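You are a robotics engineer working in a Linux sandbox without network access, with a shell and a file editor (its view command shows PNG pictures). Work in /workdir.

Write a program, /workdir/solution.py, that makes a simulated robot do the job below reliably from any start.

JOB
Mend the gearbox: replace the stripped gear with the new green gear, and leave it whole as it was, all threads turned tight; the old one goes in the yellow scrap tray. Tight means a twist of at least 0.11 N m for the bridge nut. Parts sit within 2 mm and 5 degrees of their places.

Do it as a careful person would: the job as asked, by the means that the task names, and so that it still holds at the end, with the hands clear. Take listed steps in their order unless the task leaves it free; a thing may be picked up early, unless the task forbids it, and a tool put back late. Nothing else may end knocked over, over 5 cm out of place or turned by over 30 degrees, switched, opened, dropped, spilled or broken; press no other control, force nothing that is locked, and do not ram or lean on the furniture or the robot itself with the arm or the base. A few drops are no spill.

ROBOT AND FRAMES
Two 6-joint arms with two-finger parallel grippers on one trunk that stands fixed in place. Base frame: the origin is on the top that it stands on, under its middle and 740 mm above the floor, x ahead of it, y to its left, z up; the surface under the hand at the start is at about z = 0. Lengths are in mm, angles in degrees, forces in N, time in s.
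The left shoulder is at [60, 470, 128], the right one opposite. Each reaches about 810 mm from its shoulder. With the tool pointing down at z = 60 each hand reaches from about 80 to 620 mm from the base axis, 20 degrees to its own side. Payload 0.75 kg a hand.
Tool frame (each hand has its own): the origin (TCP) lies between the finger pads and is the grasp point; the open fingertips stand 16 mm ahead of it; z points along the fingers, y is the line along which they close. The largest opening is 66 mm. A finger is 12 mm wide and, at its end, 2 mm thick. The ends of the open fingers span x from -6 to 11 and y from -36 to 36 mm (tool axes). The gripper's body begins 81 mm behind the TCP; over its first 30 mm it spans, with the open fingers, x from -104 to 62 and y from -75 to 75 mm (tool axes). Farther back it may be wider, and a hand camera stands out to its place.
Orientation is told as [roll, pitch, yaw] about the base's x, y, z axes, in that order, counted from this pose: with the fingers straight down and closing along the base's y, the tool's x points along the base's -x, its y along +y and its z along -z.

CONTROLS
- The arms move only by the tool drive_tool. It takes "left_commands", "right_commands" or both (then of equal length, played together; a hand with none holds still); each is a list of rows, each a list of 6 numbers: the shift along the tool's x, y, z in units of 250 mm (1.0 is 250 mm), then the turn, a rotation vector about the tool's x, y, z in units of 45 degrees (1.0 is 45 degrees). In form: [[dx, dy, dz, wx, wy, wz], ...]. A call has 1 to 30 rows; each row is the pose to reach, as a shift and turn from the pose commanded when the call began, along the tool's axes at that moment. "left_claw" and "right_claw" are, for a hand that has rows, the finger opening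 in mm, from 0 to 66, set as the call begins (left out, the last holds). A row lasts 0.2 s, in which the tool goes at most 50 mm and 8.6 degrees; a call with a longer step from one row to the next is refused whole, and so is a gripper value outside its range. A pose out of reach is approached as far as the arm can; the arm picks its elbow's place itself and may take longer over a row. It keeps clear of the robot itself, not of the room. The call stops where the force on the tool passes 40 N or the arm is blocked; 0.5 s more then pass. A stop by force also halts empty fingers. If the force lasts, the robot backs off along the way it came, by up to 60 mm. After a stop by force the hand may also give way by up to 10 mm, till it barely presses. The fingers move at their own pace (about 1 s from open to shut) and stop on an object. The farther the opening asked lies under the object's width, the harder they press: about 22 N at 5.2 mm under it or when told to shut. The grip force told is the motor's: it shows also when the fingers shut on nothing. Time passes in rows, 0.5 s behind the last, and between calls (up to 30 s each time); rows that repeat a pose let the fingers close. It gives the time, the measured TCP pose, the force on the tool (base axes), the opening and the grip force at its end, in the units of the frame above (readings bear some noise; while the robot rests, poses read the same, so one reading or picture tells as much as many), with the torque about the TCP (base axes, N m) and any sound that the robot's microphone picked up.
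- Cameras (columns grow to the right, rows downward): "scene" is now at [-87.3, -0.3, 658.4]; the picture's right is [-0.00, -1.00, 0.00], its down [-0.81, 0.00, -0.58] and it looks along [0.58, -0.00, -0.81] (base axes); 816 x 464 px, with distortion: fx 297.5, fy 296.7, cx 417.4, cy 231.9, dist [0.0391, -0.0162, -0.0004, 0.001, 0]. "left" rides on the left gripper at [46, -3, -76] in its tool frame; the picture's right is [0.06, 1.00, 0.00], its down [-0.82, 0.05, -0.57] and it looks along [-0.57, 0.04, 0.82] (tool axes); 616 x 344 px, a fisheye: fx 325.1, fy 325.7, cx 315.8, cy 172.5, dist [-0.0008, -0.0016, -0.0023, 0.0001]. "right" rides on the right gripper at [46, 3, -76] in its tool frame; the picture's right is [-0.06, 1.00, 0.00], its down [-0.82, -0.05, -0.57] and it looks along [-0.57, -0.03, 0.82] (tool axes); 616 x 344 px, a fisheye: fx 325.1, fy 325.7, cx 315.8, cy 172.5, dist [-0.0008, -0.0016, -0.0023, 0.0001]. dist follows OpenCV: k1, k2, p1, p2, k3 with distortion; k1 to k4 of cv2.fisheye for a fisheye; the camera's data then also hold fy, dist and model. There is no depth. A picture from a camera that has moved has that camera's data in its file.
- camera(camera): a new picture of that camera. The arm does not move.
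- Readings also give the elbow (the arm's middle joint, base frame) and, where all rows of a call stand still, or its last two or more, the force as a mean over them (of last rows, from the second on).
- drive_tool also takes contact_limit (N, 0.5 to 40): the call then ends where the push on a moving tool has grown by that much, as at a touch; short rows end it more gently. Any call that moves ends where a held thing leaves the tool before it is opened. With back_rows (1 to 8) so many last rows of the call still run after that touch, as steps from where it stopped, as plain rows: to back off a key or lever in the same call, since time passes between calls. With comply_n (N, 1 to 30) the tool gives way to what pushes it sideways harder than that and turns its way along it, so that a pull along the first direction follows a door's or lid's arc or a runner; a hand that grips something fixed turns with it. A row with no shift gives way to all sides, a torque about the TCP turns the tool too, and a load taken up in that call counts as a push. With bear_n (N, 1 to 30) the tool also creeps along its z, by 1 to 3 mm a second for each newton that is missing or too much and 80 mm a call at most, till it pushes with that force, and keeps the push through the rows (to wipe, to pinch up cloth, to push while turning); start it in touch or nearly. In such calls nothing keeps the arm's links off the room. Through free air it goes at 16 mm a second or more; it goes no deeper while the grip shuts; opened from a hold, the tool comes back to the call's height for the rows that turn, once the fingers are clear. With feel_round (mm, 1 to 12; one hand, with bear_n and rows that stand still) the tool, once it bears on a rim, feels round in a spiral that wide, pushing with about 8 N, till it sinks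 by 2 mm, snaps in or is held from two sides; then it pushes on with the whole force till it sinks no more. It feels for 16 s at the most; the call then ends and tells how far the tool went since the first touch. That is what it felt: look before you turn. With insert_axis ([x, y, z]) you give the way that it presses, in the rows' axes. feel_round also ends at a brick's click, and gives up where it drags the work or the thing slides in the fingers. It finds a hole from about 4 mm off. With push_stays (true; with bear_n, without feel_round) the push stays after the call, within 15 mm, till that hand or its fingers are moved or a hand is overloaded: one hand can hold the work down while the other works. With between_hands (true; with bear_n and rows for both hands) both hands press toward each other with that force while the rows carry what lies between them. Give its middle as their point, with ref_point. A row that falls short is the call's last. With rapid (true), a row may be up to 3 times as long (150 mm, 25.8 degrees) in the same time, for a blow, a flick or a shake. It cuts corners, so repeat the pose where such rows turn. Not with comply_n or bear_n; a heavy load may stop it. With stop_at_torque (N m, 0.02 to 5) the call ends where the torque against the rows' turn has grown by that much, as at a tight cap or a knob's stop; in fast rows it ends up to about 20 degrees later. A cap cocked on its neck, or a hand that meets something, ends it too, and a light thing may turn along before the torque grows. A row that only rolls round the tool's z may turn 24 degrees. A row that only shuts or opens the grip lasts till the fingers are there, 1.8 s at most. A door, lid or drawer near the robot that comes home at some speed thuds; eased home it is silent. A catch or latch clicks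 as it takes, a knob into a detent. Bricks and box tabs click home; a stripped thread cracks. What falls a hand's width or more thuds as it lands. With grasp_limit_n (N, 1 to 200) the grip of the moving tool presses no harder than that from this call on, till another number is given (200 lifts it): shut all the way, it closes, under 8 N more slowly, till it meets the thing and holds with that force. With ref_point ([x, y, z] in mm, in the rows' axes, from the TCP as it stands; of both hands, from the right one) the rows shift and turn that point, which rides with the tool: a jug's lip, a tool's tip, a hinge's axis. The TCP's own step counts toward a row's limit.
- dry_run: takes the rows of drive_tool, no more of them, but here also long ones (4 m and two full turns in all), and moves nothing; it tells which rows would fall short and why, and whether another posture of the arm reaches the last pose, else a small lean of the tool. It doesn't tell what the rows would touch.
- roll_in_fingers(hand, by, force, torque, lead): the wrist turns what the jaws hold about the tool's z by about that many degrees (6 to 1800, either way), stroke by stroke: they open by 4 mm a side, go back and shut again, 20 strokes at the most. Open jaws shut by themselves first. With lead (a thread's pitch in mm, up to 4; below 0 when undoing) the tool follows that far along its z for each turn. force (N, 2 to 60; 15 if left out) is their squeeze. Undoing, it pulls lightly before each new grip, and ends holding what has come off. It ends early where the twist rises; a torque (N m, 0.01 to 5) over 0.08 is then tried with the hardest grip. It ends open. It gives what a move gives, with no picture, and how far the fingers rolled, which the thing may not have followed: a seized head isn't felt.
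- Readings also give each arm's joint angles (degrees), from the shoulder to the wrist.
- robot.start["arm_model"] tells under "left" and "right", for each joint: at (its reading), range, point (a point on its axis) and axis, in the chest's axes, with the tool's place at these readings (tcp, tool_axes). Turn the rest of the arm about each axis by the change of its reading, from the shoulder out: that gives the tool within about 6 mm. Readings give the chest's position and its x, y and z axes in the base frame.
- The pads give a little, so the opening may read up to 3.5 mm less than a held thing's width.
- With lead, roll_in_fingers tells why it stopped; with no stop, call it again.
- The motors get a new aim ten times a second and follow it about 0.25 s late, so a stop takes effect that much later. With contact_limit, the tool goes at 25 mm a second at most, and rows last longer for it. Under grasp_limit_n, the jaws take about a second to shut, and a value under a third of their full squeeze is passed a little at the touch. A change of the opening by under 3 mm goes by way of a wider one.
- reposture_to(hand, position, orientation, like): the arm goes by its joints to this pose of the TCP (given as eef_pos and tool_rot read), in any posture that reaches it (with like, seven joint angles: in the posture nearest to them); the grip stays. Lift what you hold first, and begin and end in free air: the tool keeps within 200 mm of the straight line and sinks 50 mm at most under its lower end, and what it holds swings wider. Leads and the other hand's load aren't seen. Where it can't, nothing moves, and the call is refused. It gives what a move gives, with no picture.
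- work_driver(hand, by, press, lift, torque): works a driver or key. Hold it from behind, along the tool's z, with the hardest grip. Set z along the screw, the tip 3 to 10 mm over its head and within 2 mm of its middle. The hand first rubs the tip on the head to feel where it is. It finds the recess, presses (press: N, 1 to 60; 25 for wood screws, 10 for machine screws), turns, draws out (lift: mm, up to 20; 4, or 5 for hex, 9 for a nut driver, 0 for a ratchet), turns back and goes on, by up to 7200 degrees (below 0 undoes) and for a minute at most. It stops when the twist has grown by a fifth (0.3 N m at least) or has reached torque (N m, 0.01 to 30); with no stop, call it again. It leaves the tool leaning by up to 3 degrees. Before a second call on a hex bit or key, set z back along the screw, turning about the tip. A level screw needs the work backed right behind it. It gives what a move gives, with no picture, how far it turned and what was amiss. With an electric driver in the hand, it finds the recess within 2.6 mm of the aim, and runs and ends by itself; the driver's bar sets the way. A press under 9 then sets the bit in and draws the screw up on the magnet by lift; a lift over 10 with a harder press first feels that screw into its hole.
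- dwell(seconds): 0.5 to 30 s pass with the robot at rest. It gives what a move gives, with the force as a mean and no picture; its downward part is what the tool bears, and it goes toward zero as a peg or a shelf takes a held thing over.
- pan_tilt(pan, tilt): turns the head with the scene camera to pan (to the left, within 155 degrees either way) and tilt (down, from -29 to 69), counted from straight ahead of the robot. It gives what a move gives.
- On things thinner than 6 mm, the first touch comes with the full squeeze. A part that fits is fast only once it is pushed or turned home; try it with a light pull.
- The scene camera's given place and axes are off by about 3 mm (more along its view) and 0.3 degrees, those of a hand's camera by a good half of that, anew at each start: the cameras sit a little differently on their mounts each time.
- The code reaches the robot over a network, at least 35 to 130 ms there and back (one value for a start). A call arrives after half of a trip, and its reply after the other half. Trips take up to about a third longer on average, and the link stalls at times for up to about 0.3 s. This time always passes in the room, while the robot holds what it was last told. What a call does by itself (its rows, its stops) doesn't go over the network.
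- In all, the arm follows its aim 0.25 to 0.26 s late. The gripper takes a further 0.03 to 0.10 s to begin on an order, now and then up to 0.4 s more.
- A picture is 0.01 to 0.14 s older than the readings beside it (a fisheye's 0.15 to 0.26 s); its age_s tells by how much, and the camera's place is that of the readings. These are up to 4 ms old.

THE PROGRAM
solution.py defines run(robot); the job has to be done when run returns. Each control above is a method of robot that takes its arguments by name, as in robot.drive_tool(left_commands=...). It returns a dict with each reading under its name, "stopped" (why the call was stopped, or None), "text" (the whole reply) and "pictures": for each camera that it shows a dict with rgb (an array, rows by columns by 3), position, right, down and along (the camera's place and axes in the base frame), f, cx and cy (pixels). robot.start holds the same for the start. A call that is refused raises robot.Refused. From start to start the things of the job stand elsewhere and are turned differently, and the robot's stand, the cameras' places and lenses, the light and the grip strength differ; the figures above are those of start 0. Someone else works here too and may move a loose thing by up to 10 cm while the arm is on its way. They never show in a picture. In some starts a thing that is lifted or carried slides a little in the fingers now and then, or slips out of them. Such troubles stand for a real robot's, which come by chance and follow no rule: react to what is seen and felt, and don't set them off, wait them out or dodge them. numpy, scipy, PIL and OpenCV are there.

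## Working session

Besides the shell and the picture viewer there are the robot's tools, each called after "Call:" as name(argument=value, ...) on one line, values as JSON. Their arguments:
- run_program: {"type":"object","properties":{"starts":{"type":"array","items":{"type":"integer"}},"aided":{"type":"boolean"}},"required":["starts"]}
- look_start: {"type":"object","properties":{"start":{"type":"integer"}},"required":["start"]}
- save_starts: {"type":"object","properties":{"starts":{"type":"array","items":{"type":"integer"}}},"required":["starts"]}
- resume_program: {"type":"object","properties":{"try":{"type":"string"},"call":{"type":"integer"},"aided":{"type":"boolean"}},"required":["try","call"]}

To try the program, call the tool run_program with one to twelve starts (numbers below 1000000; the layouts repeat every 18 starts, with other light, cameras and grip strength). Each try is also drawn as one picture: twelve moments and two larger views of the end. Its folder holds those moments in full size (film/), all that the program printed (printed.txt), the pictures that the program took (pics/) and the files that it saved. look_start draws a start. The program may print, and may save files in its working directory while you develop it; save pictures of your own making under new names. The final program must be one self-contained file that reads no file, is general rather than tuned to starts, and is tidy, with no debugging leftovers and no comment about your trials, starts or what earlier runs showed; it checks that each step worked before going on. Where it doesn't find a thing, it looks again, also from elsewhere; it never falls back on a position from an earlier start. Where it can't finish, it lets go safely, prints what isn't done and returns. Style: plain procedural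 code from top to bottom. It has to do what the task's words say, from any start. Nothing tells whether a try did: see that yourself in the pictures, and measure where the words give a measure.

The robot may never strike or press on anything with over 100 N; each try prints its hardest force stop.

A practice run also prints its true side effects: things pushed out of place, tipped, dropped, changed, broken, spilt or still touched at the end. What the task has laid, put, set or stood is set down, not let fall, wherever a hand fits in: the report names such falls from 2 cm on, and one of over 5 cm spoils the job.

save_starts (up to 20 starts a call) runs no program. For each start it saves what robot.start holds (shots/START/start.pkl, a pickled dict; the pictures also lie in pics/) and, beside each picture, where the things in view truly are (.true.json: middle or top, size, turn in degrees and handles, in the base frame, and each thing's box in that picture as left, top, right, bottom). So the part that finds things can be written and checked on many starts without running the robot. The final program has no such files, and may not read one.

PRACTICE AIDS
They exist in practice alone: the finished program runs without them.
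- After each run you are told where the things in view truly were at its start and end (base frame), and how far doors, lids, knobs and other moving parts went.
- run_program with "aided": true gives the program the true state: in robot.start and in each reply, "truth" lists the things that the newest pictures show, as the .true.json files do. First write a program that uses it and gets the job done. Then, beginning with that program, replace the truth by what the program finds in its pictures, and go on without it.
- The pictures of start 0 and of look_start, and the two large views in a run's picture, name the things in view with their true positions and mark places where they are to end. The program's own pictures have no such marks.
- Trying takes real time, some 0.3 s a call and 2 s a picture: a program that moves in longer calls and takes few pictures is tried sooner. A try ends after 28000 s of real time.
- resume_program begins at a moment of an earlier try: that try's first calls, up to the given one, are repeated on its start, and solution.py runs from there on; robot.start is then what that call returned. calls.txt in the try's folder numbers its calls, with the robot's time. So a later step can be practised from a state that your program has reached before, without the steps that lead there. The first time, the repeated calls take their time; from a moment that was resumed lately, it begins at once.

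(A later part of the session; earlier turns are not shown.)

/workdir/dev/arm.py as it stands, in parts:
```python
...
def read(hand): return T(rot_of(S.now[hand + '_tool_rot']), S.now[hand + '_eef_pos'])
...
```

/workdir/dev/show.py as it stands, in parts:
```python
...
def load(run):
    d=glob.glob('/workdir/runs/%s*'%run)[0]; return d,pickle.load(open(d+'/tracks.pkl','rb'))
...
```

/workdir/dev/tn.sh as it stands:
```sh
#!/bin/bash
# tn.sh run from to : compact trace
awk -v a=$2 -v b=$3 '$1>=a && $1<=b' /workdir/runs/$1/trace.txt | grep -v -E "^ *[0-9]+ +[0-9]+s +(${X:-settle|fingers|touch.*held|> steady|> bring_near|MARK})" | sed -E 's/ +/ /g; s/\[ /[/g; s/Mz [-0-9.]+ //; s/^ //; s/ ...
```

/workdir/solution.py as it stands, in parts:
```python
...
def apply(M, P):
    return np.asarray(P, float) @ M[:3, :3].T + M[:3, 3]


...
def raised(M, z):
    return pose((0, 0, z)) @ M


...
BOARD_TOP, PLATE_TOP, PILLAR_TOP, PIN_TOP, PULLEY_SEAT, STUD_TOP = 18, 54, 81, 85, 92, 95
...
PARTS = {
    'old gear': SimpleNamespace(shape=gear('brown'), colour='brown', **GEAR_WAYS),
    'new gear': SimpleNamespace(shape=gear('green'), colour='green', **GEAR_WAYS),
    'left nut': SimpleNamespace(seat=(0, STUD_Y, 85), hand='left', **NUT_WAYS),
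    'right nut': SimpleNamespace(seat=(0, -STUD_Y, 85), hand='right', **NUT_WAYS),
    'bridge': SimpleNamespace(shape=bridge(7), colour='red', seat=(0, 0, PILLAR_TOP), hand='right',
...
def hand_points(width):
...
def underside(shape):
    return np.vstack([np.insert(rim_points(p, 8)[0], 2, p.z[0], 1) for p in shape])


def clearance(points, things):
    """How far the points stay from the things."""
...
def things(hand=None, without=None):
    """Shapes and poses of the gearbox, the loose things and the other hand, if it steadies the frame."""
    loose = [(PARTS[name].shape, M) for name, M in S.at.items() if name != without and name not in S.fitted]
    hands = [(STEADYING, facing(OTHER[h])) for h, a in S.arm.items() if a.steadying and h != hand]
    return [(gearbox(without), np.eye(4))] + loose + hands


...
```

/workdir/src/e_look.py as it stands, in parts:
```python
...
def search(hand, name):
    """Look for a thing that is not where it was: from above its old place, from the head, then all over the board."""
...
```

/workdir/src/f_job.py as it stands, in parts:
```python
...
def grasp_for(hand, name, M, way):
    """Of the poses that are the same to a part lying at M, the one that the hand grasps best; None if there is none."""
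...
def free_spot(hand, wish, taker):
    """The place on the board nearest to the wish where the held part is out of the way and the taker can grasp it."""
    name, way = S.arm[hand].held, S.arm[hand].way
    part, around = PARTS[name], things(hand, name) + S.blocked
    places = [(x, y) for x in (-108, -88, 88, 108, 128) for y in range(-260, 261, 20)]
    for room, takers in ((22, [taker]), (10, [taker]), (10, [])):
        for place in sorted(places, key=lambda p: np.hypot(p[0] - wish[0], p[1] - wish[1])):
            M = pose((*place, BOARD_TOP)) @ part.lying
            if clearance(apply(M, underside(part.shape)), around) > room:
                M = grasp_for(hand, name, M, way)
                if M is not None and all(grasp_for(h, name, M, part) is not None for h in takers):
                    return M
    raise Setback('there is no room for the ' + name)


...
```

```bash
cd /workdir && cat src/e_look.py; cat dev/hooks.py; cat dev/build.py
```

```text
# ---------------------------------------------------------------- what is where

AROUND = (-220, 184, -420, 420)  # where things may lie, in the gearbox's frame


def gearbox(without=None):
    fitted = [moved(PARTS[name].shape, S.at[name][:3, 3], 'gear' not in name) for name in S.fitted if name != without]
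    return sum(fitted, FRAME + FIXTURES)


def things(hand=None, without=None):
    """Shapes and poses of the gearbox, the loose things and the other hand, if it steadies the frame."""
    loose = [(PARTS[name].shape, M) for name, M in S.at.items() if name != without and name not in S.fitted]
    hands = [(STEADYING, facing(OTHER[h])) for h, a in S.arm.items() if a.steadying and h != hand]
    return [(gearbox(without), np.eye(4))] + loose + hands


def facing(hand):
    """The half turn that makes the right hand's way with a thing the left hand's."""
    return pose(R=turn([0, 0, 180 * (hand == 'left')]))


def eye(hand):
    return tool(hand) @ S.arm[hand].mount if hand else S.scene_eye


def in_sight(hand, without=None):
    """The gearbox, the other things, the board and what the hand holds, in the frame of its camera (or the scene's)."""
    held = S.arm[hand].held if hand else None
    mine = [(HANGING[held], carried(hand))] if held not in (None, without) else []
    return [(shape, inv(eye(hand)) @ M) for shape, M in things(hand, without) + [(BOARD, np.eye(4))] + mine]


def photograph(hand):
    a, c = S.arm[hand], S.robot.camera(camera=hand)['pictures'][hand]
    a.read = camera_pose(c) @ inv(a.told_mount)
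    c['hidden'] = finger_mask(c, a.mount, width(hand))
    a.gain = board_gain(c, in_sight(hand), a.gain)
    develop(c, a.gain)
    return c


def sight(hand, c):
    """Correct the arm's readings by where its camera sees the gearbox; tells whether it does."""
    a, (box, *others) = S.arm[hand], in_sight(hand)
    doubt, pivot = min(6, *doubts(a, a.read)) if a.sightings else 12, tool(hand)[:3, 3]
    for doubt in (doubt, doubt + 6):
        slack, fits = np.repeat([doubt, doubt / 3], 3), []
        for yaw in (0, -4, 4) if doubt > 7 else (0,):
            fit = track(c, box[0], [nudged(box[1], np.array([0, 0, 0, 0, 0, yaw]), pivot)], others, slack,
                        int(min(80, 7 * doubt - 8)) if doubt > 2 else 0, pivot)
            fits.append(track(c, box[0], fit[:1], others, slack, 0, pivot) if doubt > 2 and fit[1] < .7 else fit)
        M, share, count = max(fits, key=lambda f: f[1] * f[2])
        if share > .44 and count > 35:
            a.error = gap(a.read, S.box @ inv(M) @ inv(a.mount))
            a.sightings.append((a.read, a.error))
            return True
    return False


def inspect(hand, c):
    """See how the held part sits in the fingers; it may have slid down in them, or else the bridge may have swung."""
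    a = S.arm[hand]
    others, slack, most = in_sight(hand, a.held), (1.5, 1.5, 5, 4, 1, 1 if a.held == 'bridge' else 5), 12
    slides = [(0, 0, 0), (4, 0, 0), (8, 0, 0), (0, 0, 25)]
    swings = [(2, angle, 0) for angle in (14, -14) if a.held == 'bridge']
    for guesses in slides, swings:
        for slid, swung, search in guesses:
            guess = inv(a.mount) @ a.grip @ pose((0, 0, -slid), turn([swung, 0, 0]))
            M, share, count = track(c, HANGING[a.held], [guess], others, slack, search, a.way.grasp[:3, 3])
            if share > .45 and count > most:
                best, most = a.mount @ M, count * 1.1
        if most > 12:
            a.grip = best
            return


def watch(hand):
    """Look at what the hand holds and at the gearbox, unless the bridge, held or half on, would mislead."""
    a, c = S.arm[hand], photograph(hand)
    if a.held:
        inspect(hand, c)
    if a.held == 'bridge' or 'bridge' in S.fitted and S.at['bridge'][2, 3] > PILLAR_TOP:
        return
    if not sight(hand, c):
        a.sightings.clear()
        raise Setback('the %s hand does not see the gearbox' % hand)


def get_bearings(hand):
    """Where the hand's error is not known, look at the whole gearbox from well above its end."""
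    if not S.arm[hand].sightings:
        travel(hand, facing(hand) @ pose((0, -90, 170), pointing(0, 0, 90)), 66)
        watch(hand)


def rise(hand, c, piece, beside, place):
    """How far a piece of the bridge stands above its place, as seen from above; beside it is the rest of the bridge."""
    guesses = [inv(eye(hand)) @ raised(place, z) for z in (0, 4, 8, 13)]
    others = in_sight(hand, 'bridge') + [(beside, guesses[0])]
    M, _, count = max((track(c, piece, [G], others, (.7, .7, 5, .3, .3, .3)) for G in guesses), key=lambda f: f[2])
    if count < 12:
        raise Setback('the bridge does not show clearly')
    return (eye(hand) @ M)[2, 3] - place[2, 3]


def end_rise():
    """How far the bridge's left end stands above its pillar, as seen face on by the hand that steadies the frame."""
    c, grid = photograph('left'), np.mgrid[-9:10, 102:103, 76:106:.5].transpose(1, 2, 3, 0)[:, 0]
    redness = sample(c['tone'], project(c, apply(inv(eye('left')), grid)))[..., 1].mean(0)
    return grid[0, np.convolve(redness, np.ones(8), 'valid').argmax(), 2] - PILLAR_TOP


def locate(hand, c, name, guesses, search):
    """Fit a thing to the picture near each of the guesses and keep the best fit; tells whether it is there."""
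    part, others, most = PARTS[name], in_sight(hand, name), 24
    for G in guesses:
        turned = [inv(eye(hand)) @ spun(G, phase) for phase in part.phases]
        slack = np.sqrt(np.square([[15, 15, 2.5], [1.5, 1.5, 10]]) @ G[:3, :3] ** 2).ravel()
        M, share, count = track(c, part.shape, turned, others, slack, search)
        if share > .45 and count > most:
            S.at[name], most = eye(hand) @ M, count
            S.lost.discard(name)
    return most > 24


def candidates(hand, c, name):
    """Places for a thing on the patches of its colour that no other thing accounts for, the likeliest first."""
    part, z = PARTS[name], BOARD_TOP + PARTS[name].middle
    found = []
    for points in patches(c, eye(hand), part.colour, z, AROUND):
        middle, yaw = box_round(points)
        misfit = abs(np.log(4 * len(points) / part.area))
        if misfit < 1.4 and clearance(np.array([[*middle, BOARD_TOP + 5]]), things(hand, name)) > 0:
            found.append((misfit, pose((*middle, BOARD_TOP), turn([0, 0, yaw]))))
    return [M for _, M in sorted(found, key=lambda f: f[0])[:3]]


def spot(hand, c, name):
    """Find a thing in a hand's picture, where it should be or anywhere else."""
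    if name not in S.lost and locate(hand, c, name, [S.at[name]], 35):
        return True
    rests = [PARTS[name].lying] + TIPPED.get(name, [])
    return locate(hand, c, name, [S.at[name]] + [M @ R for M in candidates(hand, c, name) for R in rests], 25)


def on_yellow(hand, c, M):
    """Whether the tray's yellow shows all round a gear that lies at M, but not on it."""
    shades = []
    for radius, z in ((36, 0), (15, 16)):
        uv = project(c, apply(inv(eye(hand)) @ M, np.insert(ring(radius), 2, z, 1)))
        shades.append(sample(c['tone'], uv[None])[0, in_view(c, uv), 2])
    return all(map(len, shades)) and np.percentile(shades[0], 25) > np.median(shades[1]) + .15


def survey(c):
    """Find the gearbox, by its red bridge, in a picture of the scene, and the tray and the new gear if they show."""
    develop(c)
    camera, shape, best = camera_pose(c), gearbox() + BOARD, (0, None, 1.)
    reds = patches(c, camera, 'red', PILLAR_TOP + 4, (120, 560, -350, 350))
    for patch in sorted(reds, key=len)[-4:]:
        in_line = [p for p in reds if (np.abs(p.mean(0) - patch.mean(0))[:2] < [25, 150]).all()]
        middle, yaw = box_round(np.vstack(in_line))
        guess = inv(camera) @ pose((*middle, 0), turn([0, 0, yaw]))
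        gain = board_gain(c, [(shape, guess)], 1.)
        develop(c, gain)
        M, share, count = track(c, shape, [guess], [], (20, 20, 3, .4, .4, 5), 8)
        if share > .5 and share * count > best[0]:
            best = share * count, M, gain
    score, M, S.scene_gain = best
    if score < 60:
        return False
    S.box, S.scene_eye = pose((*(camera @ M)[:2, 3], 0), turn(rotvec((camera @ M)[:3, :3]) * [0, 0, 1])), inv(M)
    develop(c, S.scene_gain)
    for name in ('tray', 'new gear'):
        found = candidates(None, c, name)
        if found:
            S.at[name] = found[0]
        else:
            lose(name, pose())
    return True


def scene():
    c = S.robot.camera(camera='scene')['pictures']['scene']
    develop(c, S.scene_gain)
    return c


def viewpoint(hand, x, y):
    """A pose from which the hand's camera looks down on a place from well above it."""
    shoulder = apply(inv(S.box), S.arm[hand].points[0])
    yaw = np.degrees(np.arctan2(y - shoulder[1], x - shoulder[0]))
    R = pointing(0, 0, yaw)
    return pose(np.array([x, y, 165]) + 105 * R[:, 0], R)


def search(hand, name):
    """Look for a thing that is not where it was: from above its old place, from the head, then all over the board."""
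    x, y = S.at[name][:2, 3]
    rest(OTHER[hand])
    travel(hand, viewpoint(hand, x, y), 66)
    if spot(hand, photograph(hand), name):
        return
    rest(hand)
    places = [M[:2, 3] for M in candidates(None, scene(), name)]
    grid = [(u, v) for u in (-100, 90) for v in (-240, -80, 80, 240)]
    for u, v in places + sorted(grid, key=lambda p: np.hypot(p[0] - x, p[1] - y)):
        h = hand if posture(hand, viewpoint(hand, u, v))[1] else OTHER[hand]
        rest(OTHER[h])
        travel(h, viewpoint(h, u, v), 66)
        if spot(h, photograph(h), name):
            return rest(OTHER[hand])
    raise Setback('the %s is nowhere to be seen' % name)


# ================================================================ DEBUG
import os, pickle, traceback, builtins
np.set_printoptions(precision=1, suppress=True, linewidth=220)
D = SimpleNamespace(calls=0, depth=0, log=None, pics=[], moves=[], truth={})
def note(*a):
    if D.log is None: D.log = open('trace.txt', 'w')
    print('%4d %4.0fs' % (D.calls, S.now.get('time_s', 0) if hasattr(S, 'now') else 0), ' ' * D.depth, *a, file=D.log); D.log.flush()
def short(M): return '%s%s' % (M[:3, 3].round(1) + 0, (rotvec(M[:3, :3]).round(1) + 0))
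def rpy(M):
    R = M[:3, :3] @ np.diag([-1., 1, -1]); yaw = np.degrees(np.arctan2(R[1, 0], R[0, 0])); z = -M[:3, 2]
    return '%s tilt%s yaw %.1f' % (M[:3, 3].round(1) + 0, np.degrees(np.arcsin(z[:2])).round(1) + 0, yaw)
class Wrapped:
    def __init__(s, r): s.r = r; s.Refused = r.Refused; s.start = r.start
    def __getattr__(s, n):
        def f(**k):
            D.calls += 1
            r = getattr(s.r, n)(**k)
            if n == 'camera':
                r['pictures'][k['camera']]['call'] = D.calls
                t = [x for x in r.get('truth', []) if 'size' in x and 'centre' in x]
                for x in t:
                    if x['name'] == 'gearbox frame' and 'box' not in D.truth: D.truth['box'] = np.array(x['centre']) * [1, 1, 0]
                now = [(x['name'], (np.array(x['centre']) - D.truth.get('box', 0)).round().astype(int).tolist(), x['yaw'], x['tilt']) for x in t]
                new = [x for x in now if x not in D.truth.setdefault(x[0], [])[-2 if 'nut' in x[0] else -1:]]
                for x in new: D.truth[x[0]].append(x)
                if new: note('TRUE', '; '.join('%s %s y%.0f t%.0f' % x for x in new))
            elif r.get('stopped') or 'sound' in r.get('text', '') or 'heard' in r.get('text', ''):
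                note('REPLY', [l for l in r['text'].split('\n') if not l.startswith(('left', 'right', 'chest', 'head', 'time'))])
            return r
        return f
def state(hand):
    n = S.now; a = S.arm[hand]
    return '%s F%s Mz %.2f w %.1f' % (rpy(tool(hand)), np.array(n[hand + '_ft_force']), n[hand + '_moment'][2], width(hand)) + (' held %s' % short(carried(hand)) if a.held else '')
def traced(name, after=None, enter=False):
    f = globals()[name]
    def g(*a, **k):
        words = [x if isinstance(x, str) else round(float(x), 1) for x in a if isinstance(x, (str, int, float))]
        if enter: note('>', name, *words)
        D.depth += 1
        try: r = f(*a, **k)
        finally: D.depth -= 1
        if after: note(name, *words, '->', after(r, *a))
        return r
    globals()[name] = g
for n in "steady pick set_down search unscrew take_on_seat look_on_seat twist_pulley rock feel_in guide_white_gear come_over clear_away".split(): traced(n, enter=True)
for n in 'travel settle fingers take let_go lower stroke'.split(): traced(n, lambda r, h, *a: ('' if r is None else str(r)[:5] + ' ') + state(h))
traced('on_yellow', lambda r, *a: r)
traced('rise', lambda r, *a: '%.1f %s' % (r, D.last))
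traced('end_rise', lambda r: r)
traced('sight', lambda r, h, c: '%s %s err %s' % (r, D.last, S.arm[h].error + 0))
traced('inspect', lambda r, h, c: '%s off %s' % (D.last, gap(np.eye(4), inv(S.arm[h].grip) @ inv(S.arm[h].way.grasp)) + 0))
traced('locate', lambda r, h, c, n, *a: '%s %s %s' % (r, D.last, short(S.at[n]) if n in S.at else ''))
_move = move
def move(hand, goal, *a, **k):
    A = S.arm[hand]; row = dict(hand=hand, q0=angles(hand), r0=A.read, aim0=A.aim, sag=A.sag.copy(), goal=as_read(hand, goal), touch=k.get('touch'), held=A.held, call=D.calls + 1, t=S.now['time_s'])
    _move(hand, goal, *a, **k)
    D.moves.append(dict(row, q1=angles(hand), r1=A.read, aim1=A.aim, F=S.now[hand + '_ft_force'], Mo=S.now[hand + '_moment']))
    if k.get('touch'): note('touch', state(hand))
_spin = spin
def spin(hand, angle, *a, **k):
    r = _spin(hand, angle, *a, **k)
    if abs(angle) < 20: note('spin', angle, state(hand))
    return r
_track = track
def track(c, shape, guesses, others, slack, search=0, pivot=np.zeros(3)):
    r = _track(c, shape, guesses, others, slack, search, pivot)
    key = (c.get('call', 0), len(shape), shape[0].colour)
    D.last = (D.last + ' ' if getattr(D, 'key', None) == key else '') + '%.2f/%d' % r[1:]; D.key = key
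    D.pics.append(dict(call=c.get('call', 0), c={k: v for k, v in c.items() if k not in ('soft', 'tone', 'maps', 'rgb', 'hidden')}, hidden=np.packbits(c['hidden']), gain=c['soft'].mean((0, 1)) / c['rgb'].mean((0, 1)),
                       shape=shape, guesses=guesses, others=others, slack=slack, search=search, pivot=pivot, result=r))
    return r
def mark(i):
    d = {k: v for k, v in vars(S).items() if k != 'robot'}
    d['now'] = {k: v for k, v in d['now'].items() if k != 'pictures'}
    hear(S.robot.dwell(seconds=.5))
    pickle.dump((D.calls, d, D.truth), open('mark%d.pkl' % i, 'wb')); note('MARK', i, 'call', D.calls)
def stepped(i, f):
    def g(*name):
        if i < FIRST: return
        if i > LAST: raise SystemExit
        if not getattr(D, 'marked', {}).get(i): mark(i); D.marked = {i: 1}
        note('STEP', i, f.__name__, *name)
        try: return f(*name)
        except Setback as e: note('SETBACK', e); raise
    return g
STEPS = [(w, stepped(i, f), *n) for i, (w, f, *n) in enumerate(STEPS)]
_begin, _run = begin, run
def begin(robot):
    if not RESUME: return _begin(robot)
    D.calls, d, D.truth = pickle.load(open(RESUME, 'rb')); vars(S).update(d); S.robot = robot; hear(robot.start)
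def run(robot):
    try: _run(Wrapped(robot))
    except SystemExit: pass
    except Exception: note(traceback.format_exc()); print(traceback.format_exc())
    finally: pickle.dump(D.pics, open('tracks.pkl', 'wb')); pickle.dump((D.moves, S.arm), open('moves.pkl', 'wb'))
    print('time %.0f calls %d' % (S.now['time_s'], D.calls))
"""build.py [clean] | [first last [run folder]]"""
import sys,glob
parts=[open(f).read().rstrip('\n') for f in sorted(glob.glob('/workdir/src/*.py'))]
s='\n\n\n'.join(parts)+'\n'
a=sys.argv[1:]
if a[:1]!=['clean']:
    first,last=(int(a[0]),int(a[1])) if a else (0,99)
    resume=glob.glob('/workdir/runs/%s*/mark%d.pkl'%(a[2],first))[0] if len(a)>2 else None
    s=s.replace('    _, height, top, q1 = max(routes)\n','    _, height, top, q1 = max(routes)\n    if room <= 12: note("TIGHT", hand, a.held, round(height), [round(r[0] - r[1] / 20) for r in routes], round(routes[0][1]))\n')
    s+='\nFIRST, LAST, RESUME = %d, %d, %r\n'%(first,last,resume)+open('/workdir/dev/hooks.py').read()
    if resume:
        import pickle; print(resume,'call',pickle.load(open(resume,'rb'))[0])
open('/workdir/solution.py','w').write(s); compile(s,'solution.py','exec')
```

```bash
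cd /workdir && ls runs | tail -20; X="xxxx" W=200 dev/tn.sh 044_start176 0 40 | head -60; echo ......; X="xxxx" W=200 dev/tn.sh 044_start176 195 335 | head -150
```

```text
039_start168
039_start169
039_start170
039_start171
040_start162
041_start162
042_start162
043_start162
044_start172
044_start173
044_start174
044_start175
044_start176
044_start177
044_start178
044_start179
044_start180
044_start181
044_start182
044_start183
1 MARK 0 call 1
1 STEP 0 find_things
3 travel left -> [-54.8 428.5 198.3] yaw -0.3 F[1.1 0.7 2.2] w 66.0
4 MARK 1 call 4
4 STEP 1 take_off left nut
4 > steady right
6 travel right 66.0 -> [0.9 -90.8 167.8] yaw 90.2 F[-0.2 0.9 2. ] w 66.0
7 TRUE  green gear [90, -102, 30] y-91 t0;  bearing bridge [0, 0, 88] y-90 t0; bridge nut [0, 90, 91] y-90 t0; bridge nut [0, -90, 91] y-90 t0;  stripped gear [0, -7, 66] y-90 t0;    yellow scrap tray
7 sight right -> True 0.82/350 0.81/346 0.83/356 err [12.7 -13.5 1.3 -3.1 -0.6 4.2]
9 travel right 42.0 -> [-0.8 -117.1 135.3] yaw 89.9 F[1.2 1. 1.5] w 42.1
10 sight right -> True 0.85/175 err [0.2 -4.7 -3.5 -0.9 -2.1 6.6]
11 settle right 2.0 -> [-0.8 -92.4 114.9] yaw 89.8 F[-3.1 -2.2 0. ] w 42.1
12 settle right 2.0 -> [1. -90.7 84.1] yaw 89.9 F[1.1 -1.5 2.3] w 42.1
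13 sight right -> True 0.68/104 0.69/105 err [-0.3 -4.1 -1.3 -0.5 -1.9 6.6]
15 settle right 1.2 -> [0.1 -91.4 81.7] yaw 90.1 F[3.9 1. -1.4] w 42.1
16 touch [3.7 -88.5 71.3] yaw 89.9 F[0.2 1. 12.4] w 42.1
16 > unscrew left left nut
16 > come_over left 26.5
18 travel left 66.0 -> [0.1 88. 167.1] yaw -90.1 F[-2.3 3.8 -1. ] w 66.0
19 sight left -> True 0.77/263 0.78/254 0.81/260 err [11. 2.1 3.8 2.9 -0.7 2.9]
21 travel left 26.5 -> [1. 90.3 138.9] yaw -89.8 F[3.8 -6.7 1.3] w 26.9
22 sight left -> True 0.71/151 err [11.4 1.7 3.5 3.2 -0.5 2.5]
23 settle left 1.5 -> [0.6 89. 129.7] yaw -90.2 F[3.6 -7.8 1.2] w 26.9
24 sight left -> True 0.68/138 err [11.4 1.7 3.3 3.2 -0.5 2.4]
25 settle left 1.0 -> [0.2 89.5 128.2] yaw -90.3 F[4.6 -7.8 1.6] w 26.9
27 settle left 0.9 -> [-0.1 90.6 114.2] yaw -89.9 F[2. -3.6 -2.2] w 26.9
27 settle left 1.6 -> [-0.1 90.6 114.2] yaw -89.9 F[2. -3.6 -2.2] w 26.9
29 settle left 1.5 -> [0.5 91.2 114.4] yaw 149.6 F[-3.2 5.1 -1.3] w 26.9
31 settle left 1.1 -> [-0.1 89.4 107.5] yaw 149.5 F[1.4 -1.4 2.4] w 26.9
32 fingers left 0.0 -> [0.2 90.4 107.5] yaw 149.5 F[-2. 3.9 -0.3] w 17.9
33 stroke left left nut 1.0 -> [-0.5 88.7 108. ] yaw 88.7 F[1.7 -2.9 -0.2] w 17.7
34 fingers left 26.5 -> [0.6 88.4 108. ] yaw 89.1 F[2.7 -4.8 0.8] w 26.7
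37 settle left 1.6 -> [0.8 89.9 115.5] yaw 89.3 F[-2.5 2.9 -0.6] w 26.7
39 settle left 1.5 -> [1. 89.9 115.7] yaw 149.2 F[3.5 -8.2 1.7] w 26.7
......
195 fingers right 26.5 -> [2.3 -89. 110.4] yaw -156.5 F[1. 0.7 0.4] w 26.7
197 settle right 1.6 -> [0.4 -90.8 114.4] yaw -156.7 F[1.4 -0.7 -2.8] w 26.7
198 settle right 1.5 -> [-0.3 -89.4 116.4] yaw -96.3 F[0.8 -0.3 -1.5] w 26.7
201 settle right 1.1 -> [-0.8 -90.4 109.6] yaw -96.4 F[-2. -1.5 0. ] w 26.7
202 fingers right 0.0 -> [-0.3 -90. 109.7] yaw -96.4 F[1.6 1.1 -0.5] w 18.4
203 stroke right right nut 1.0 -> [0.6 -90. 110.5] yaw -157.1 F[2.3 4.6 -0.2] w 17.7
204 fingers right 26.5 -> [0.4 -90.5 110.5] yaw -157.0 F[1. 1.1 0.3] w 26.7
205 settle right 1.6 -> [-1.3 -90.8 114.7] yaw -157.1 F[0.6 0.2 -1.6] w 26.7
206 settle right 1.5 -> [-0.7 -89.5 117.3] yaw -95.9 F[0.4 0.3 -1.2] w 26.7
208 settle right 1.1 -> [0. -89.5 110.2] yaw -95.5 F[2.1 4.1 -0.9] w 26.7
209 fingers right 0.0 -> [0.2 -89.6 110.2] yaw -95.6 F[1.7 1.8 -0.1] w 18.9
210 stroke right right nut 1.0 -> [0.6 -90.2 110.8] yaw -156.3 F[0.2 0.8 0.6] w 18.9
211 fingers right 26.5 -> [0.9 -89.8 110.9] yaw -156.0 F[1.2 2.3 0.3] w 26.9
213 settle right 1.6 -> [0.6 -90.3 114.8] yaw -156.1 F[-2.5 -3.8 -1.2] w 26.9
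214 settle right 1.5 -> [0.8 -90. 114.3] yaw -96.1 F[-2.7 -2.4 -0.4] w 26.9
216 settle right 1.1 -> [0.2 -90.3 110.6] yaw -96.3 F[1.7 1.5 -1. ] w 26.9
217 fingers right 0.0 -> [0.1 -89.9 110.6] yaw -96.1 F[0.9 0.9 -0.3] w 17.7
218 stroke right right nut 1.0 -> [0.4 -90.6 110.9] yaw -157.1 F[0.1 1.1 -0.1] w 17.7
219 fingers right 26.5 -> [0.5 -90.5 111. ] yaw -156.6 F[-0.8 0.7 -0.5] w 26.7
220 settle right 1.6 -> [-0.3 -90.4 114.4] yaw -156.7 F[-0.7 -0.8 -2.5] w 26.7
222 settle right 1.5 -> [-0.2 -89.3 115.9] yaw -96.2 F[-0.3 0.8 1.6] w 26.7
224 settle right 1.1 -> [-0.4 -90.5 110.7] yaw -96.2 F[0.9 2.8 0.4] w 26.7
225 fingers right 0.0 -> [-0.4 -90.5 110.5] yaw -96.2 F[0.8 1.5 -0.1] w 18.6
226 stroke right right nut 1.0 -> [-0.2 -90.8 110.6] yaw -157.1 F[1.3 1.2 -0.1] w 18.6
227 fingers right 0.0 -> [-0.1 -90.7 110.7] yaw -156.9 F[1.3 2. -0.2] w 18.6
227 take right right nut -> [-0.1 -90.7 110.7] yaw -156.9 F[1.3 2. -0.2] w 18.6 held [0. -90. 90.][0. 0. 0.]
228 touch [-0.5 -91.8 115.9] yaw -157.0 F[0.8 -1. -3.5] w 18.6 held [-0.4 -91.2 95.2][-0.2 -0.1 -0.1]
229 TRUE  bridge nut [-1, -91, 101] y78 t1;  stripped gear [0, -7, 66] y-90 t0
229 sight right -> True 0.70/86 err [13.5 -13.7 0.3 -3.1 -0.6 4.9]
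230 > set_down right
233 travel right -> [-87.3 -139.7 69.1] yaw -156.8 F[1. 0.5 0.9] w 18.6 held [-87.1 -139. 48.4][0.1 -0.3 0. ]
234 TRUE bridge nut [-107, 97, 24] y112 t0; bridge nut [-87, -140, 55] y78 t1
234 inspect right -> 1.00/30 1.00/30 1.00/30 1.00/30 off [0.6 0.3 -0.6 0.7 -1. 113. ]
237 settle right 1.5 -> [-87.4 -139.4 52.6] yaw -156.8 F[3.2 2.6 -0.9] w 18.6 held [-88. -139.2 32.2][0.4 -0.1 0.2]
238 touch [-86.5 -139.7 38.1] yaw -157.1 F[-0.9 -2. 8.9] w 18.6 held [-87.1 -139.7 17.7][0. -0.2 -0.1]
239 fingers right 31.6 -> [-86.4 -140.2 36.8] yaw -157.0 F[0.3 0.8 -0.8] w 31.5
239 let_go right 31.6 -> [-86.4 -140.2 36.8] yaw -157.0 F[0.3 0.8 -0.8] w 31.5
241 TRUE bridge nut [-87, -139, 24] y79 t0
241 locate right right nut 35.0 -> True 0.95/54 [-89.1 -138.5 17.9][0. -0.1 -0.1]
242 MARK 3 call 242
242 STEP 3 take_off bridge
242 > steady left
242 > take_on_seat right bridge
242 > come_over right 44.0
246 travel right 44.0 -> [0.8 -12.1 123.2] yaw -89.8 F[0.1 0.8 2. ] w 43.7
247 TRUE bridge nut [-107, 97, 24] y112 t0
247 sight right -> True 0.89/107 err [10.5 -11.3 -2.2 -3.7 -1.2 5.1]
248 settle right 1.5 -> [0.7 -12.2 111.8] yaw -90.0 F[-0.6 1. 2.1] w 43.7
249 sight right -> True 0.88/172 err [9.9 -10.8 -2.3 -3.7 -1.2 5.1]
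250 settle right 1.0 -> [0. -12.4 109.7] yaw -89.9 F[0. 0.3 0.6] w 43.7
251 settle right 0.9 -> [0.4 -12.5 94.5] yaw -90.0 F[0. 0.2 1.9] w 43.7
252 fingers right 0.0 -> [1.1 -12.4 94.8] yaw -90.0 F[0.3 -0.1 -1.1] w 25.5
252 take right bridge -> [1.1 -12.4 94.8] yaw -90.0 F[0.3 -0.1 -1.1] w 25.5 held [0. 0. 81.][0. 0. 0.]
254 TRUE  bearing bridge [-1, -3, 136] y-91 t1; 
254 inspect right -> 0.61/62 0.60/61 0.63/54 0.63/64 off [0.1 -0.1 -0.2 -0. 0.1 0.3]
254 > set_down right
257 travel right -> [88.7 -7.6 81.7] yaw -89.5 F[0.5 1.3 1.3] w 25.5 held [88.4 2.4 66.5][-9.8 0.2 0.2]
258 TRUE  bearing bridge [87, 4, 74] y-90 t10; 
258 inspect right -> 0.67/72 0.69/72 0.69/72 0.67/72 off [0. -0. -0.2 0.1 0. 0.4]
260 settle right 1.5 -> [88.2 -9.9 60.7] yaw -89.8 F[3.3 5.3 -1.6] w 25.5 held [88.1 -0.1 45.5][-10.3 0.2 -0.1]
261 touch [88.7 -9.9 51.9] yaw -89.5 F[-0.5 -1.4 4.2] w 25.5 held [88.6 0. 36.7][-10.1 0. 0.1]
262 fingers right 38.5 -> [88. -9.8 51.1] yaw -89.6 F[0.1 1. -0.6] w 38.4
262 let_go right 38.5 -> [88. -9.8 51.1] yaw -89.6 F[0.1 1. -0.6] w 38.4
264 TRUE  bearing bridge [87, 2, 44] y-90 t11; 
264 locate right bridge 35.0 -> True 0.69/100 [87.2 -0.7 37.5][-10.2 0.2 0.2]
265 MARK 4 call 265
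265 STEP 4 take_off old gear
265 > steady left
265 > take_on_seat right old gear
265 > come_over right 66.0
268 travel right 66.0 -> [2.7 -12.2 106.3] yaw -90.0 F[-0.3 -0.6 2. ] w 65.5
269 TRUE bearing bridge [87, 3, 44] y-90 t11
269 sight right -> True 0.87/187 err [9.9 -10.7 -1.9 -3.7 -1.2 5.3]
271 settle right 1.5 -> [0.9 -10.8 91.8] yaw -90.0 F[0.5 0. 1. ] w 65.5
272 sight right -> True 0.79/120 err [9.5 -10.6 -2.1 -3.6 -1.2 5.4]
273 settle right 1.0 -> [0. -10.8 89.1] yaw -89.9 F[1.3 0.2 1.8] w 65.5
275 settle right 0.9 -> [-0.2 -10.4 74.6] yaw -90.1 F[-0.8 -1. 0.5] w 65.5
276 fingers right 0.0 -> [0.9 -11.2 74.1] yaw -90.1 F[0.2 0.4 -0.6] w 49.7
276 take right old gear -> [0.9 -11.2 74.1] yaw -90.1 F[0.2 0.4 -0.6] w 49.7 held [0. -7.1 54. ][0. 0. 0.]
278 TRUE stripped gear [-1, -9, 108] y-91 t0
278 inspect right -> 0.65/102 0.66/104 0.68/107 0.65/103 off [0.1 -0.8 -0.6 0.5 -0.2 0.3]
278 sight right -> True 0.70/91 err [10.3 -10.5 -1.9 -3.6 -1.3 5.3]
278 > set_down right
281 travel right -> [-87.7 36.7 68.2] yaw -89.4 F[-0.3 0.6 1.7] w 49.7 held [-87.7 41. 48.4][-0.1 -0.3 0.2]
282 TRUE stripped gear [-88, 40, 60] y-90 t1
282 inspect right -> 0.72/153 0.71/152 0.71/151 0.72/153 off [0.1 -0.8 -0.6 0.6 -0.3 0.5]
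283 settle right 1.5 -> [-87.8 36.3 50.2] yaw -89.3 F[-0.4 1.6 1.3] w 49.7 held [-87.8 40.6 30.4][-0.2 -0.1 0.1]
284 touch [-86.9 37.8 37.7] yaw -89.2 F[-0.2 1.1 5.9] w 49.7 held [-86.9 42.1 17.9][0. -0.2 0.2]
285 fingers right 62.7 -> [-85.6 37.3 37.8] yaw -88.9 F[-0.2 -1.1 0.5] w 62.8
285 let_go right 62.7 -> [-85.6 37.3 37.8] yaw -88.9 F[-0.2 -1.1 0.5] w 62.8
287 TRUE stripped gear [-88, 41, 30] y-89 t0
287 locate right old gear 35.0 -> True 0.75/203 [-88.9 42.5 17.7][0.1 -0.2 0.9]
288 MARK 5 call 288
288 STEP 5 fit_gear new gear
288 > pick right new gear
291 travel right 66.0 -> [92. -106.9 86.9] yaw -59.9 F[0.3 0.8 1.7] w 65.8
292 locate right new gear 35.0 -> True 0.86/168 [93.5 -104.1 18.2][-0.1 0. 28.9]
293 settle right 1.5 -> [94.9 -106.1 62.9] yaw -61.0 F[0.5 -0.2 2.3] w 65.8
294 locate right new gear 15.0 -> True 0.84/156 [93.4 -104.2 18. ][-0.4 0. 28.8]
297 settle right 1.0 -> [94.3 -107. 53.1] yaw -61.3 F[3.4 1.6 -1.1] w 65.8
299 locate right new gear 8.0 -> True 0.80/140 [93.2 -104.4 17.5][-0.7 0. 28.6]
300 settle right 1.2 3.0 -> [95.4 -107.1 37.9] yaw -61.7 F[-1.8 -0.9 0.4] w 65.8
301 fingers right 0.0 -> [95.8 -107.1 37.9] yaw -61.9 F[1. 1.5 0.5] w 49.9
301 take right new gear -> [95.8 -107.1 37.9] yaw -61.9 F[1. 1.5 0.5] w 49.9 held [93.2 -104.4 17.5][-0.7 0. 28.6]
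303 TRUE green gear [89, -104, 53] y-92 t0; bearing bridge [87, 2, 49] y-90 t14
303 inspect right -> 0.82/137 0.84/137 0.85/135 0.82/138 off [0.2 -0.3 -0.2 1. -0.2 -0.3]
303 > steady left
306 travel right -> [2.6 -10.3 123.8] yaw -90.2 F[3.7 2.6 -1. ] w 49.9 held [2.6 -6.4 103.7][-0.3 -0.4 -0.1]
307 TRUE green gear [1, -7, 115] y-121 t2;  bearing bridge [59, 89, 76] y-122 t31;  yellow scrap tray [86, 223, 29] y-88 t0
307 inspect right -> 0.73/108 0.70/105 0.72/108 0.73/108 off [0.2 -0.1 -0.3 1.6 -0.1 -0.1]
307 sight right -> True 0.63/77 err [10.5 -10.6 -2. -3.6 -1.4 5.2]
308 settle right 1.2 -> [-0.5 -11.2 111. ] yaw -89.6 F[-0.7 -0.7 1.7] w 49.9 held [-0.6 -7.3 90.9][-0.2 -0.4 0.3]
309 TRUE green gear [-3, -8, 102] y-120 t2;  bearing bridge [58, 87, 70] y-123 t27;  yellow scrap tray [86, 224, 29] y-88 t0
309 inspect right -> 0.71/103 0.69/100 0.70/102 0.71/103 off [0.2 -0. -0.3 1.8 -0.2 -0.1]
309 sight right -> True 0.79/67 err [10.5 -10.6 -2.1 -3.6 -1.3 5.1]
313 settle right -> [0. -11.3 110.5] yaw -89.8 F[-1.2 -1.6 0.5] w 49.9 held [-0.2 -7.3 90.5][0.2 -0.1 0.2]
313 > feel_in right 84.5 9.0
314 touch [1.8 -11.1 98.7] yaw -90.0 F[0.8 0.5 2.3] w 49.9 held [1.8 -7.1 78.7][0.1 -0.4 -0.1]
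315 touch [1.9 -11.1 95.9] yaw -90.1 F[1. -0.3 1.7] w 49.9 held [1.8 -7.2 75.9][0. -0.3 -0.2]
315 lower right 75.5 -0.3 -0.6 -> 75.90 [1.9 -11.1 95.9] yaw -90.1 F[1. -0.3 1.7] w 49.9 held [1.8 -7.2 75.9][0. -0.3 -0.2]
316 touch [2.4 -11.1 85.2] yaw -90.3 F[0.2 0. 3.1] w 49.9 held [2.4 -7.1 65.2][0.1 -0.4 -0.4]
317 touch [2.6 -11.3 75.1] yaw -90.2 F[1.9 -0.6 3.7] w 49.9 held [2.6 -7.3 55.1][0.1 -0.4 -0.3]
318 touch [2.7 -11.2 74.2] yaw -90.2 F[0.1 -3.3 9.3] w 49.7 held [2.7 -7.1 54.2][0.2 -0.4 -0.3]
318 lower right 50.0 0.0 0.0 0.0 -> 54.21 [2.7 -11.2 74.2] yaw -90.2 F[0.1 -3.3 9.3] w 49.7 held [2.7 -7.1 54.2][0.2 -0.4 -0.3]
319 fingers right 66.0 -> [2.6 -11.5 72.8] yaw -90.1 F[0.2 0.6 0.1] w 65.8
319 let_go right 66.0 -> [2.6 -11.5 72.8] yaw -90.1 F[0.2 0.6 0.1] w 65.8
321 TRUE  green gear [0, -7, 66] y-119 t0;  bearing bridge [94, 68, 43] y-115 t42; bridge nut [-88, -139, 24] y79 t0; 
321 sight right -> True 0.87/187 err [10.4 -10.5 -2. -3.5 -1.3 5.1]
322 MARK 6 call 322
322 STEP 6 fit_bridge bridge
322 > pick right bridge
324 travel right 44.0 -> [87.8 -8.3 99.5] yaw -89.8 F[0.6 0.2 1.5] w 43.7
325 TRUE 
325 locate right bridge 35.0 -> False 0.05/5 [87.2 -0.7 37.5][-10.2 0.2 0.2]
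325 locate right bridge 25.0 -> False 0.05/5 0.00/0 [87.2 -0.7 37.5][-10.2 0.2 0.2]
325 > search right bridge
326 touch [3.2 90. 94.8] yaw -90.2 F[0.1 -0.2 -2.1] w 41.6
329 travel left -> [-53.2 426.7 203. ] yaw -0.4 F[-1.3 1.7 -0.8] w 41.6
332 travel right 66.0 -> [16.9 -79.4 166.9] yaw 47.4 F[2.4 2.6 -0.1] w 65.8
333 locate right bridge 25.0 -> True 0.11/22 0.43/61 0.83/161 0.47/90 [89.8 71.4 34.8][3.6 42.6 -25.9]
333 SETBACK the right hand cannot get at the bridge
333 STEP 6 fit_bridge bridge
333 > pick right bridge
```

```bash
cd /workdir && cp -r src src_044 && python3 - <<'E'
import re
p='src/f_job.py'; s=open(p).read()
s=s.replace("""            if clearance(apply(M, underside(part.shape)), around) > room:
""","""            points = apply(M, underside(part.shape))
            if clearance(np.array([points, points * [1, 1, 0] + [0, 0, BOARD_TOP + 10]]), around) > room:
""")
open(p,'w').write(s)
E
python3 dev/build.py && cat > dev/parktest.py <<'E'
import sys,glob,pickle,copy,numpy as np
sys.path.insert(0,'/workdir')
import importlib.util
spec=importlib.util.spec_from_file_location('sol','/workdir/solution.py'); m=importlib.util.module_from_spec(spec); spec.loader.exec_module(m)
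S=m.S
for d in sorted(glob.glob('/workdir/runs/03[379]_*')+glob.glob('/workdir/runs/044_*')):
    try:
        _,st,_=pickle.load(open(d+'/mark3.pkl','rb')); _,st4,_=pickle.load(open(d+'/mark4.pkl','rb'))
    except Exception as e: print(d,'none'); continue
    vars(S).update(st)
    a=S.arm['right']; a.held,a.way='bridge',m.PARTS['bridge']; S.at.pop('bridge'); S.fitted.discard('bridge')
    try: M=m.free_spot('right',(88,-40),'right')
    except Exception as e: print(d,e); continue
    a.held=None; S.at['bridge']=M; S.fitted.discard('old gear'); S.at.pop('old gear')
    G=m.grasp_for('right','new gear',S.at['new gear'],m.PARTS['new gear'])
    room=None
    if G is not None:
        room=m.clearance(np.array([m.apply(m.raised(G@m.PARTS['new gear'].grasp,z),m.hand_points(66)) for z in (0,12,25,50)]),m.things('right','new gear'))
    print(d[-12:],'gear',S.at['new gear'][:2,3].round(),'tray',S.at['tray'][:2,3].round(),'was',st4['at']['bridge'][:2,3].round(),'now',M[:2,3].round(),'room',room and round(room))
E
python3 dev/parktest.py
```

```text
033_start116 gear [-139. -197.] tray [  1. 180.] was [ 88. -41.] now [ 88. -40.] room 50
033_start118 gear [ -18. -283.] tray [ 86. 216.] was [ 89. -40.] now [ 88. -40.] room 77
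033_start119 gear [  57. -208.] tray [ 91. 215.] was [ 90. -39.] now [ 88. -40.] room 17
033_start120 gear [-100.   97.] tray [ 90. 215.] was [ 88. -41.] now [ 88. -40.] room 3
033_start121 gear [ -87. -174.] tray [ -2. 188.] was [ 89. -41.] now [ 88. -40.] room 11
033_start122 gear [  89. -104.] tray [ 86. 214.] was [-87.   1.] now [-88.   0.] room 11
033_start123 gear [-88.  38.] tray [ 38. 175.] was [ 89. -40.] now [ 88. -40.] room 14
033_start124 gear [ -83. -197.] tray [ 16. 181.] was [ 86. -41.] now [ 88. -40.] room 11
033_start125 gear [ -18. -239.] tray [ 86. 213.] was [ 89. -39.] now [ 88. -40.] room 35
033_start129 gear [ -71. -251.] tray [ 80. 214.] was [ 89. -39.] now [ 88. -40.] room 38
033_start132 gear [-103.   23.] tray [ 90. 215.] was [ 89. -42.] now [ 88. -40.] room 22
033_start134 gear [-139. -198.] tray [  1. 183.] was [ 87. -42.] now [ 88. -40.] room 50
037_start140 gear [  88. -104.] tray [ 79. 215.] was [-87.  -2.] now [-88.   0.] room 10
037_start141 gear [-88.  38.] tray [ 41. 177.] was [ 88. -39.] now [ 88. -40.] room 14
037_start142 gear [ -81. -195.] tray [ 14. 179.] was [ 89. -42.] now [ 88. -40.] room 10
037_start143 gear [ -18. -239.] tray [ 86. 215.] was [ 89. -39.] now [ 88. -40.] room 35
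037_start144 gear [  35. -221.] tray [ 88. 216.] was [ 89. -41.] now [ 88. -40.] room 30
037_start145 gear [ -16. -214.] tray [ 86. 215.] was [ 88. -40.] now [ 88. -40.] room 17
037_start146 gear [  22. -158.] tray [ 86. 214.] was [ 87. -41.] now [ 88. -40.] room 15
037_start148 gear [ -52. -285.] tray [ 84. 215.] was [ 90. -39.] now [ 88. -40.] room 78
/workdir/runs/037_start149 none
037_start151 gear [  35. -244.] tray [ 87. 215.] was [ 91. -39.] now [ 88. -40.] room 47
037_start153 gear [  41. -163.] tray [ 91. 215.] was [ 88. -19.] now [ 88. -20.] room 22
037_start156 gear [-101.   97.] tray [ 89. 215.] was [ 88. -40.] now [ 88. -40.] room 4
039_start160 gear [ -84. -198.] tray [ 12. 181.] was [ 88. -41.] now [ 88. -40.] room 12
039_start161 gear [ -18. -239.] tray [ 91. 213.] was [ 89. -39.] now [ 88. -40.] room 35
039_start162 gear [  34. -221.] tray [ 88. 214.] was [ 89. -41.] now [ 88. -40.] room 30
039_start163 gear [ -16. -216.] tray [ 92. 214.] was [ 90. -39.] now [ 88. -40.] room 12
039_start164 gear [  22. -159.] tray [ 85. 214.] was [ 90. -40.] now [ 88. -40.] room 16
039_start165 gear [ -74. -252.] tray [ 91. 217.] was [ 90. -40.] now [ 88. -40.] room 41
039_start166 gear [ -52. -285.] tray [ 87. 216.] was [ 88. -39.] now [ 88. -40.] room 78
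039_start167 gear [  53. -224.] tray [ 89. 214.] was [ 90. -40.] now [ 88. -40.] room 21
039_start168 gear [-101.   24.] tray [ 88. 215.] was [ 89. -41.] now [ 88. -40.] room 20
039_start169 gear [  34. -245.] tray [ 88. 216.] was [ 90. -41.] now [ 88. -40.] room 49
039_start170 gear [-142. -198.] tray [ -0. 181.] was [ 87. -39.] now [ 88. -40.] room 53
039_start171 gear [  41. -162.] tray [ 91. 214.] was [ 88. -21.] now [ 88. -20.] room 22
044_start172 gear [ -18. -284.] tray [ 86. 214.] was [ 86. -42.] now [ 88. -40.] room 78
044_start173 gear [  59. -209.] tray [ 86. 216.] was [ 90. -40.] now [ 88. -40.] room 11
044_start174 gear [-101.   97.] tray [ 86. 216.] was [ 90. -40.] now [ 88. -40.] room 4
044_start175 gear [ -89. -176.] tray [ -3. 189.] was [ 88. -40.] now [ 88. -40.] room 11
044_start176 gear [  92. -106.] tray [ 83. 216.] was [87. -1.] now [128.  20.] room 14
044_start177 gear [-87.  39.] tray [ 47. 177.] was [ 88. -38.] now [ 88. -40.] room 13
044_start178 gear [ -83. -197.] tray [ 11. 179.] was [ 89. -40.] now [ 88. -40.] room 11
044_start179 gear [ -18. -240.] tray [ 86. 215.] was [ 89. -39.] now [ 88. -40.] room 35
044_start180 gear [  35. -223.] tray [ 90. 217.] was [ 89. -40.] now [ 88. -40.] room 30
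044_start181 gear [ -16. -215.] tray [ 88. 216.] was [ 89. -40.] now [ 88. -40.] room 11
044_start182 gear [  22. -160.] tray [ 93. 216.] was [ 88. -40.] now [ 88. -40.] room 11
044_start183 gear [ -72. -252.] tray [ 91. 216.] was [ 90. -41.] now [ 88. -40.] room 40
```

```bash
cd /workdir && X="xxxx" W=210 dev/tn.sh 044_start182 384 425 | head -70
```

```text
385 TRUE bridge nut [-90, -140, 47] y89 t0
385 inspect right -> 1.00/31 1.00/31 0.71/22 1.00/31 off [-0. 1.2 2. 1.8 0.1 -0.2]
385 > steady left
388 travel right -> [-2.4 -89.1 133.3] yaw 90.1 F[0.4 2.1 0.8] w 18.8 held [-2.5 -89.5 110.3][0. 0.1 0.3]
389 TRUE bridge nut [-2, -89, 116] y89 t1
389 inspect right -> 0.48/12 0.38/10 0.27/7 0.48/12 off [-0. 1.2 2. 1.8 0.1 -0.2]
389 sight right -> True 0.82/132 err [6.8 2.5 1.2 -1.5 -0.3 1.4]
392 settle right 1.2 -> [-0.1 -90.1 123.3] yaw 89.9 F[1.8 1.7 -0.9] w 18.8 held [-0.1 -90.6 100.3][-0.1 0.1 0.1]
393 TRUE bridge nut [-87, 139, 24] y97 t0; bridge nut [0, -89, 106] y89 t1
393 inspect right -> 0.87/27 0.53/16 0.55/16 0.84/26 off [-0.1 1.6 1.3 2.2 0.1 -0.1]
393 sight right -> True 0.83/105 err [6.7 2.5 1. -1.5 -0.3 1.5]
397 settle right -> [-0.6 -90.5 122.1] yaw 89.6 F[0.8 1.8 -0.9] w 18.8 held [-0.7 -91.3 99.9][-0.3 0.3 -0.2]
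397 > feel_in right 95.3 6.0
398 touch [1. -86.9 116. ] yaw 89.6 F[1.4 2.6 10.4] w 18.8 held [1.2 -87.4 93.8][0.7 -0.3 -0.2]
398 lower right 89.3 -0.3 -0.6 -> 93.75 [1. -86.9 116. ] yaw 89.6 F[1.4 2.6 10.4] w 18.8 held [1.2 -87.4 93.8][0.7 -0.3 -0.2]
399 touch [0.9 -86.6 115. ] yaw 89.8 F[1.3 1.9 9.9] w 18.8 held [1.1 -87. 92.8][0.8 -0.4 0. ]
399 lower right 87.8 -0.3 -0.6 -> 92.75 [0.9 -86.6 115. ] yaw 89.8 F[1.3 1.9 9.9] w 18.8 held [1.1 -87. 92.8][0.8 -0.4 0. ]
400 touch [1. -86.5 114.7] yaw 90.0 F[-2. -0.2 8.9] w 18.8 held [1.2 -86.9 92.4][0.9 -0.4 0.2]
400 lower right 86.0 -> 92.44 [1. -86.5 114.7] yaw 90.0 F[-2. -0.2 8.9] w 18.8 held [1.2 -86.9 92.4][0.9 -0.4 0.2]
401 fingers right 26.5 -> [-0.3 -87.2 111.4] yaw 90.1 F[-0.5 -1.1 -1.9] w 26.9
401 let_go right 26.5 -> [-0.3 -87.2 111.4] yaw 90.1 F[-0.5 -1.1 -1.9] w 26.9
403 settle right 1.6 -> [0.2 -90.5 118.9] yaw 90.0 F[2.9 3. 0.4] w 26.9
404 TRUE bridge nut [5, -77, 94] y161 t90
404 sight right -> True 0.62/119 err [6.6 2.3 1.1 -1.5 -0.2 1.5]
406 settle right 1.6 -> [1. -89.6 116.5] yaw 89.9 F[1.1 -0.1 2.5] w 26.9
407 settle right 1.5 -> [0.7 -89.6 115.3] yaw -160.7 F[0.5 0.7 1.1] w 26.9
408 settle right 1.1 -> [0.4 -89.3 111. ] yaw -160.5 F[0. 1.1 2. ] w 26.9
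409 fingers right 0.0 -> [0.3 -91. 111.5] yaw -160.7 F[-2.2 -2. -0.5] w 0.0
410 fingers right 26.5 -> [0.3 -91.3 111.5] yaw -160.6 F[1.1 0.1 -0.3] w 26.9
410 SETBACK the fingers did not get hold of the right nut
410 STEP 7 screw_on right nut
410 > look_on_seat right right nut
413 travel right 66.0 -> [0.7 -90.4 140.3] yaw 89.9 F[1.5 1. -1.7] w 66.1
414 TRUE bridge nut [-87, 139, 24] y97 t0; bridge nut [-105, -78, 27] y-179 t90
414 locate right right nut 10.0 -> False 0.13/7 [0. -90. 18.][0. 0. 0.]
414 locate right right nut 10.0 -> False 0.13/7 0.13/7 [0. -90. 18.][0. 0. 0.]
414 locate right right nut 10.0 -> False 0.13/7 0.13/7 0.09/5 [0. -90. 18.][0. 0. 0.]
414 > search right right nut
415 touch [1.5 86. 96.2] yaw -90.2 F[0.6 -0.4 -2.8] w 42.0
418 travel left -> [-103.2 363.8 202.4] yaw -0.3 F[-1.2 1.9 -0.7] w 42.0
421 travel right 66.0 -> [-69.3 -168.2 166.1] yaw 49.4 F[3. 3.5 0.5] w 66.1
422 locate right right nut 25.0 -> False 0.00/0 [0. -90. 18.][0. 0. 0.]
425 travel right -> [-108.6 -292.2 199.2] yaw 0.1 F[-1.5 -0.3 0.3] w 66.1
```

```bash
cd /workdir && grep -h -E "lower (left|right) 86.0 ->" runs/03[379]_*/trace.txt runs/044_*/trace.txt | python3 -c "
import sys,re,numpy as np
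R=[]
for l in sys.stdin:
    m=re.search(r'held \[([^\]]*)\]',l); p=np.array(m.group(1).split(),float)
    F=np.array(re.search(r'F\[([^\]]*)\]',l).group(1).split(),float)
    R.append((p[2],np.hypot(p[0],abs(p[1])-90),F[2]))
R=np.array(sorted(R)); print(len(R)); print(np.percentile(R[:,0],[0,10,50,90])); print(R[-16:].round(1))
"
```

```text
89
[88.8 90.1 91.  92. ]
[[91.7  1.   8.4]
 [91.7  1.6  8.3]
 [91.7  2.   7.4]
 [91.8  0.5  6.4]
 [91.8  1.   4.3]
 [91.9  1.6  6. ]
 [92.   0.4  8.6]
 [92.   1.   7.7]
 [92.   2.4  2.7]
 [92.1  1.6  1.6]
 [92.2  1.3  7.6]
 [92.2  1.8  4.5]
 [92.3  1.6  6.5]
 [92.4  1.2  9.5]
 [92.4  3.3  8.9]
 [92.9  1.3  5.7]]
```

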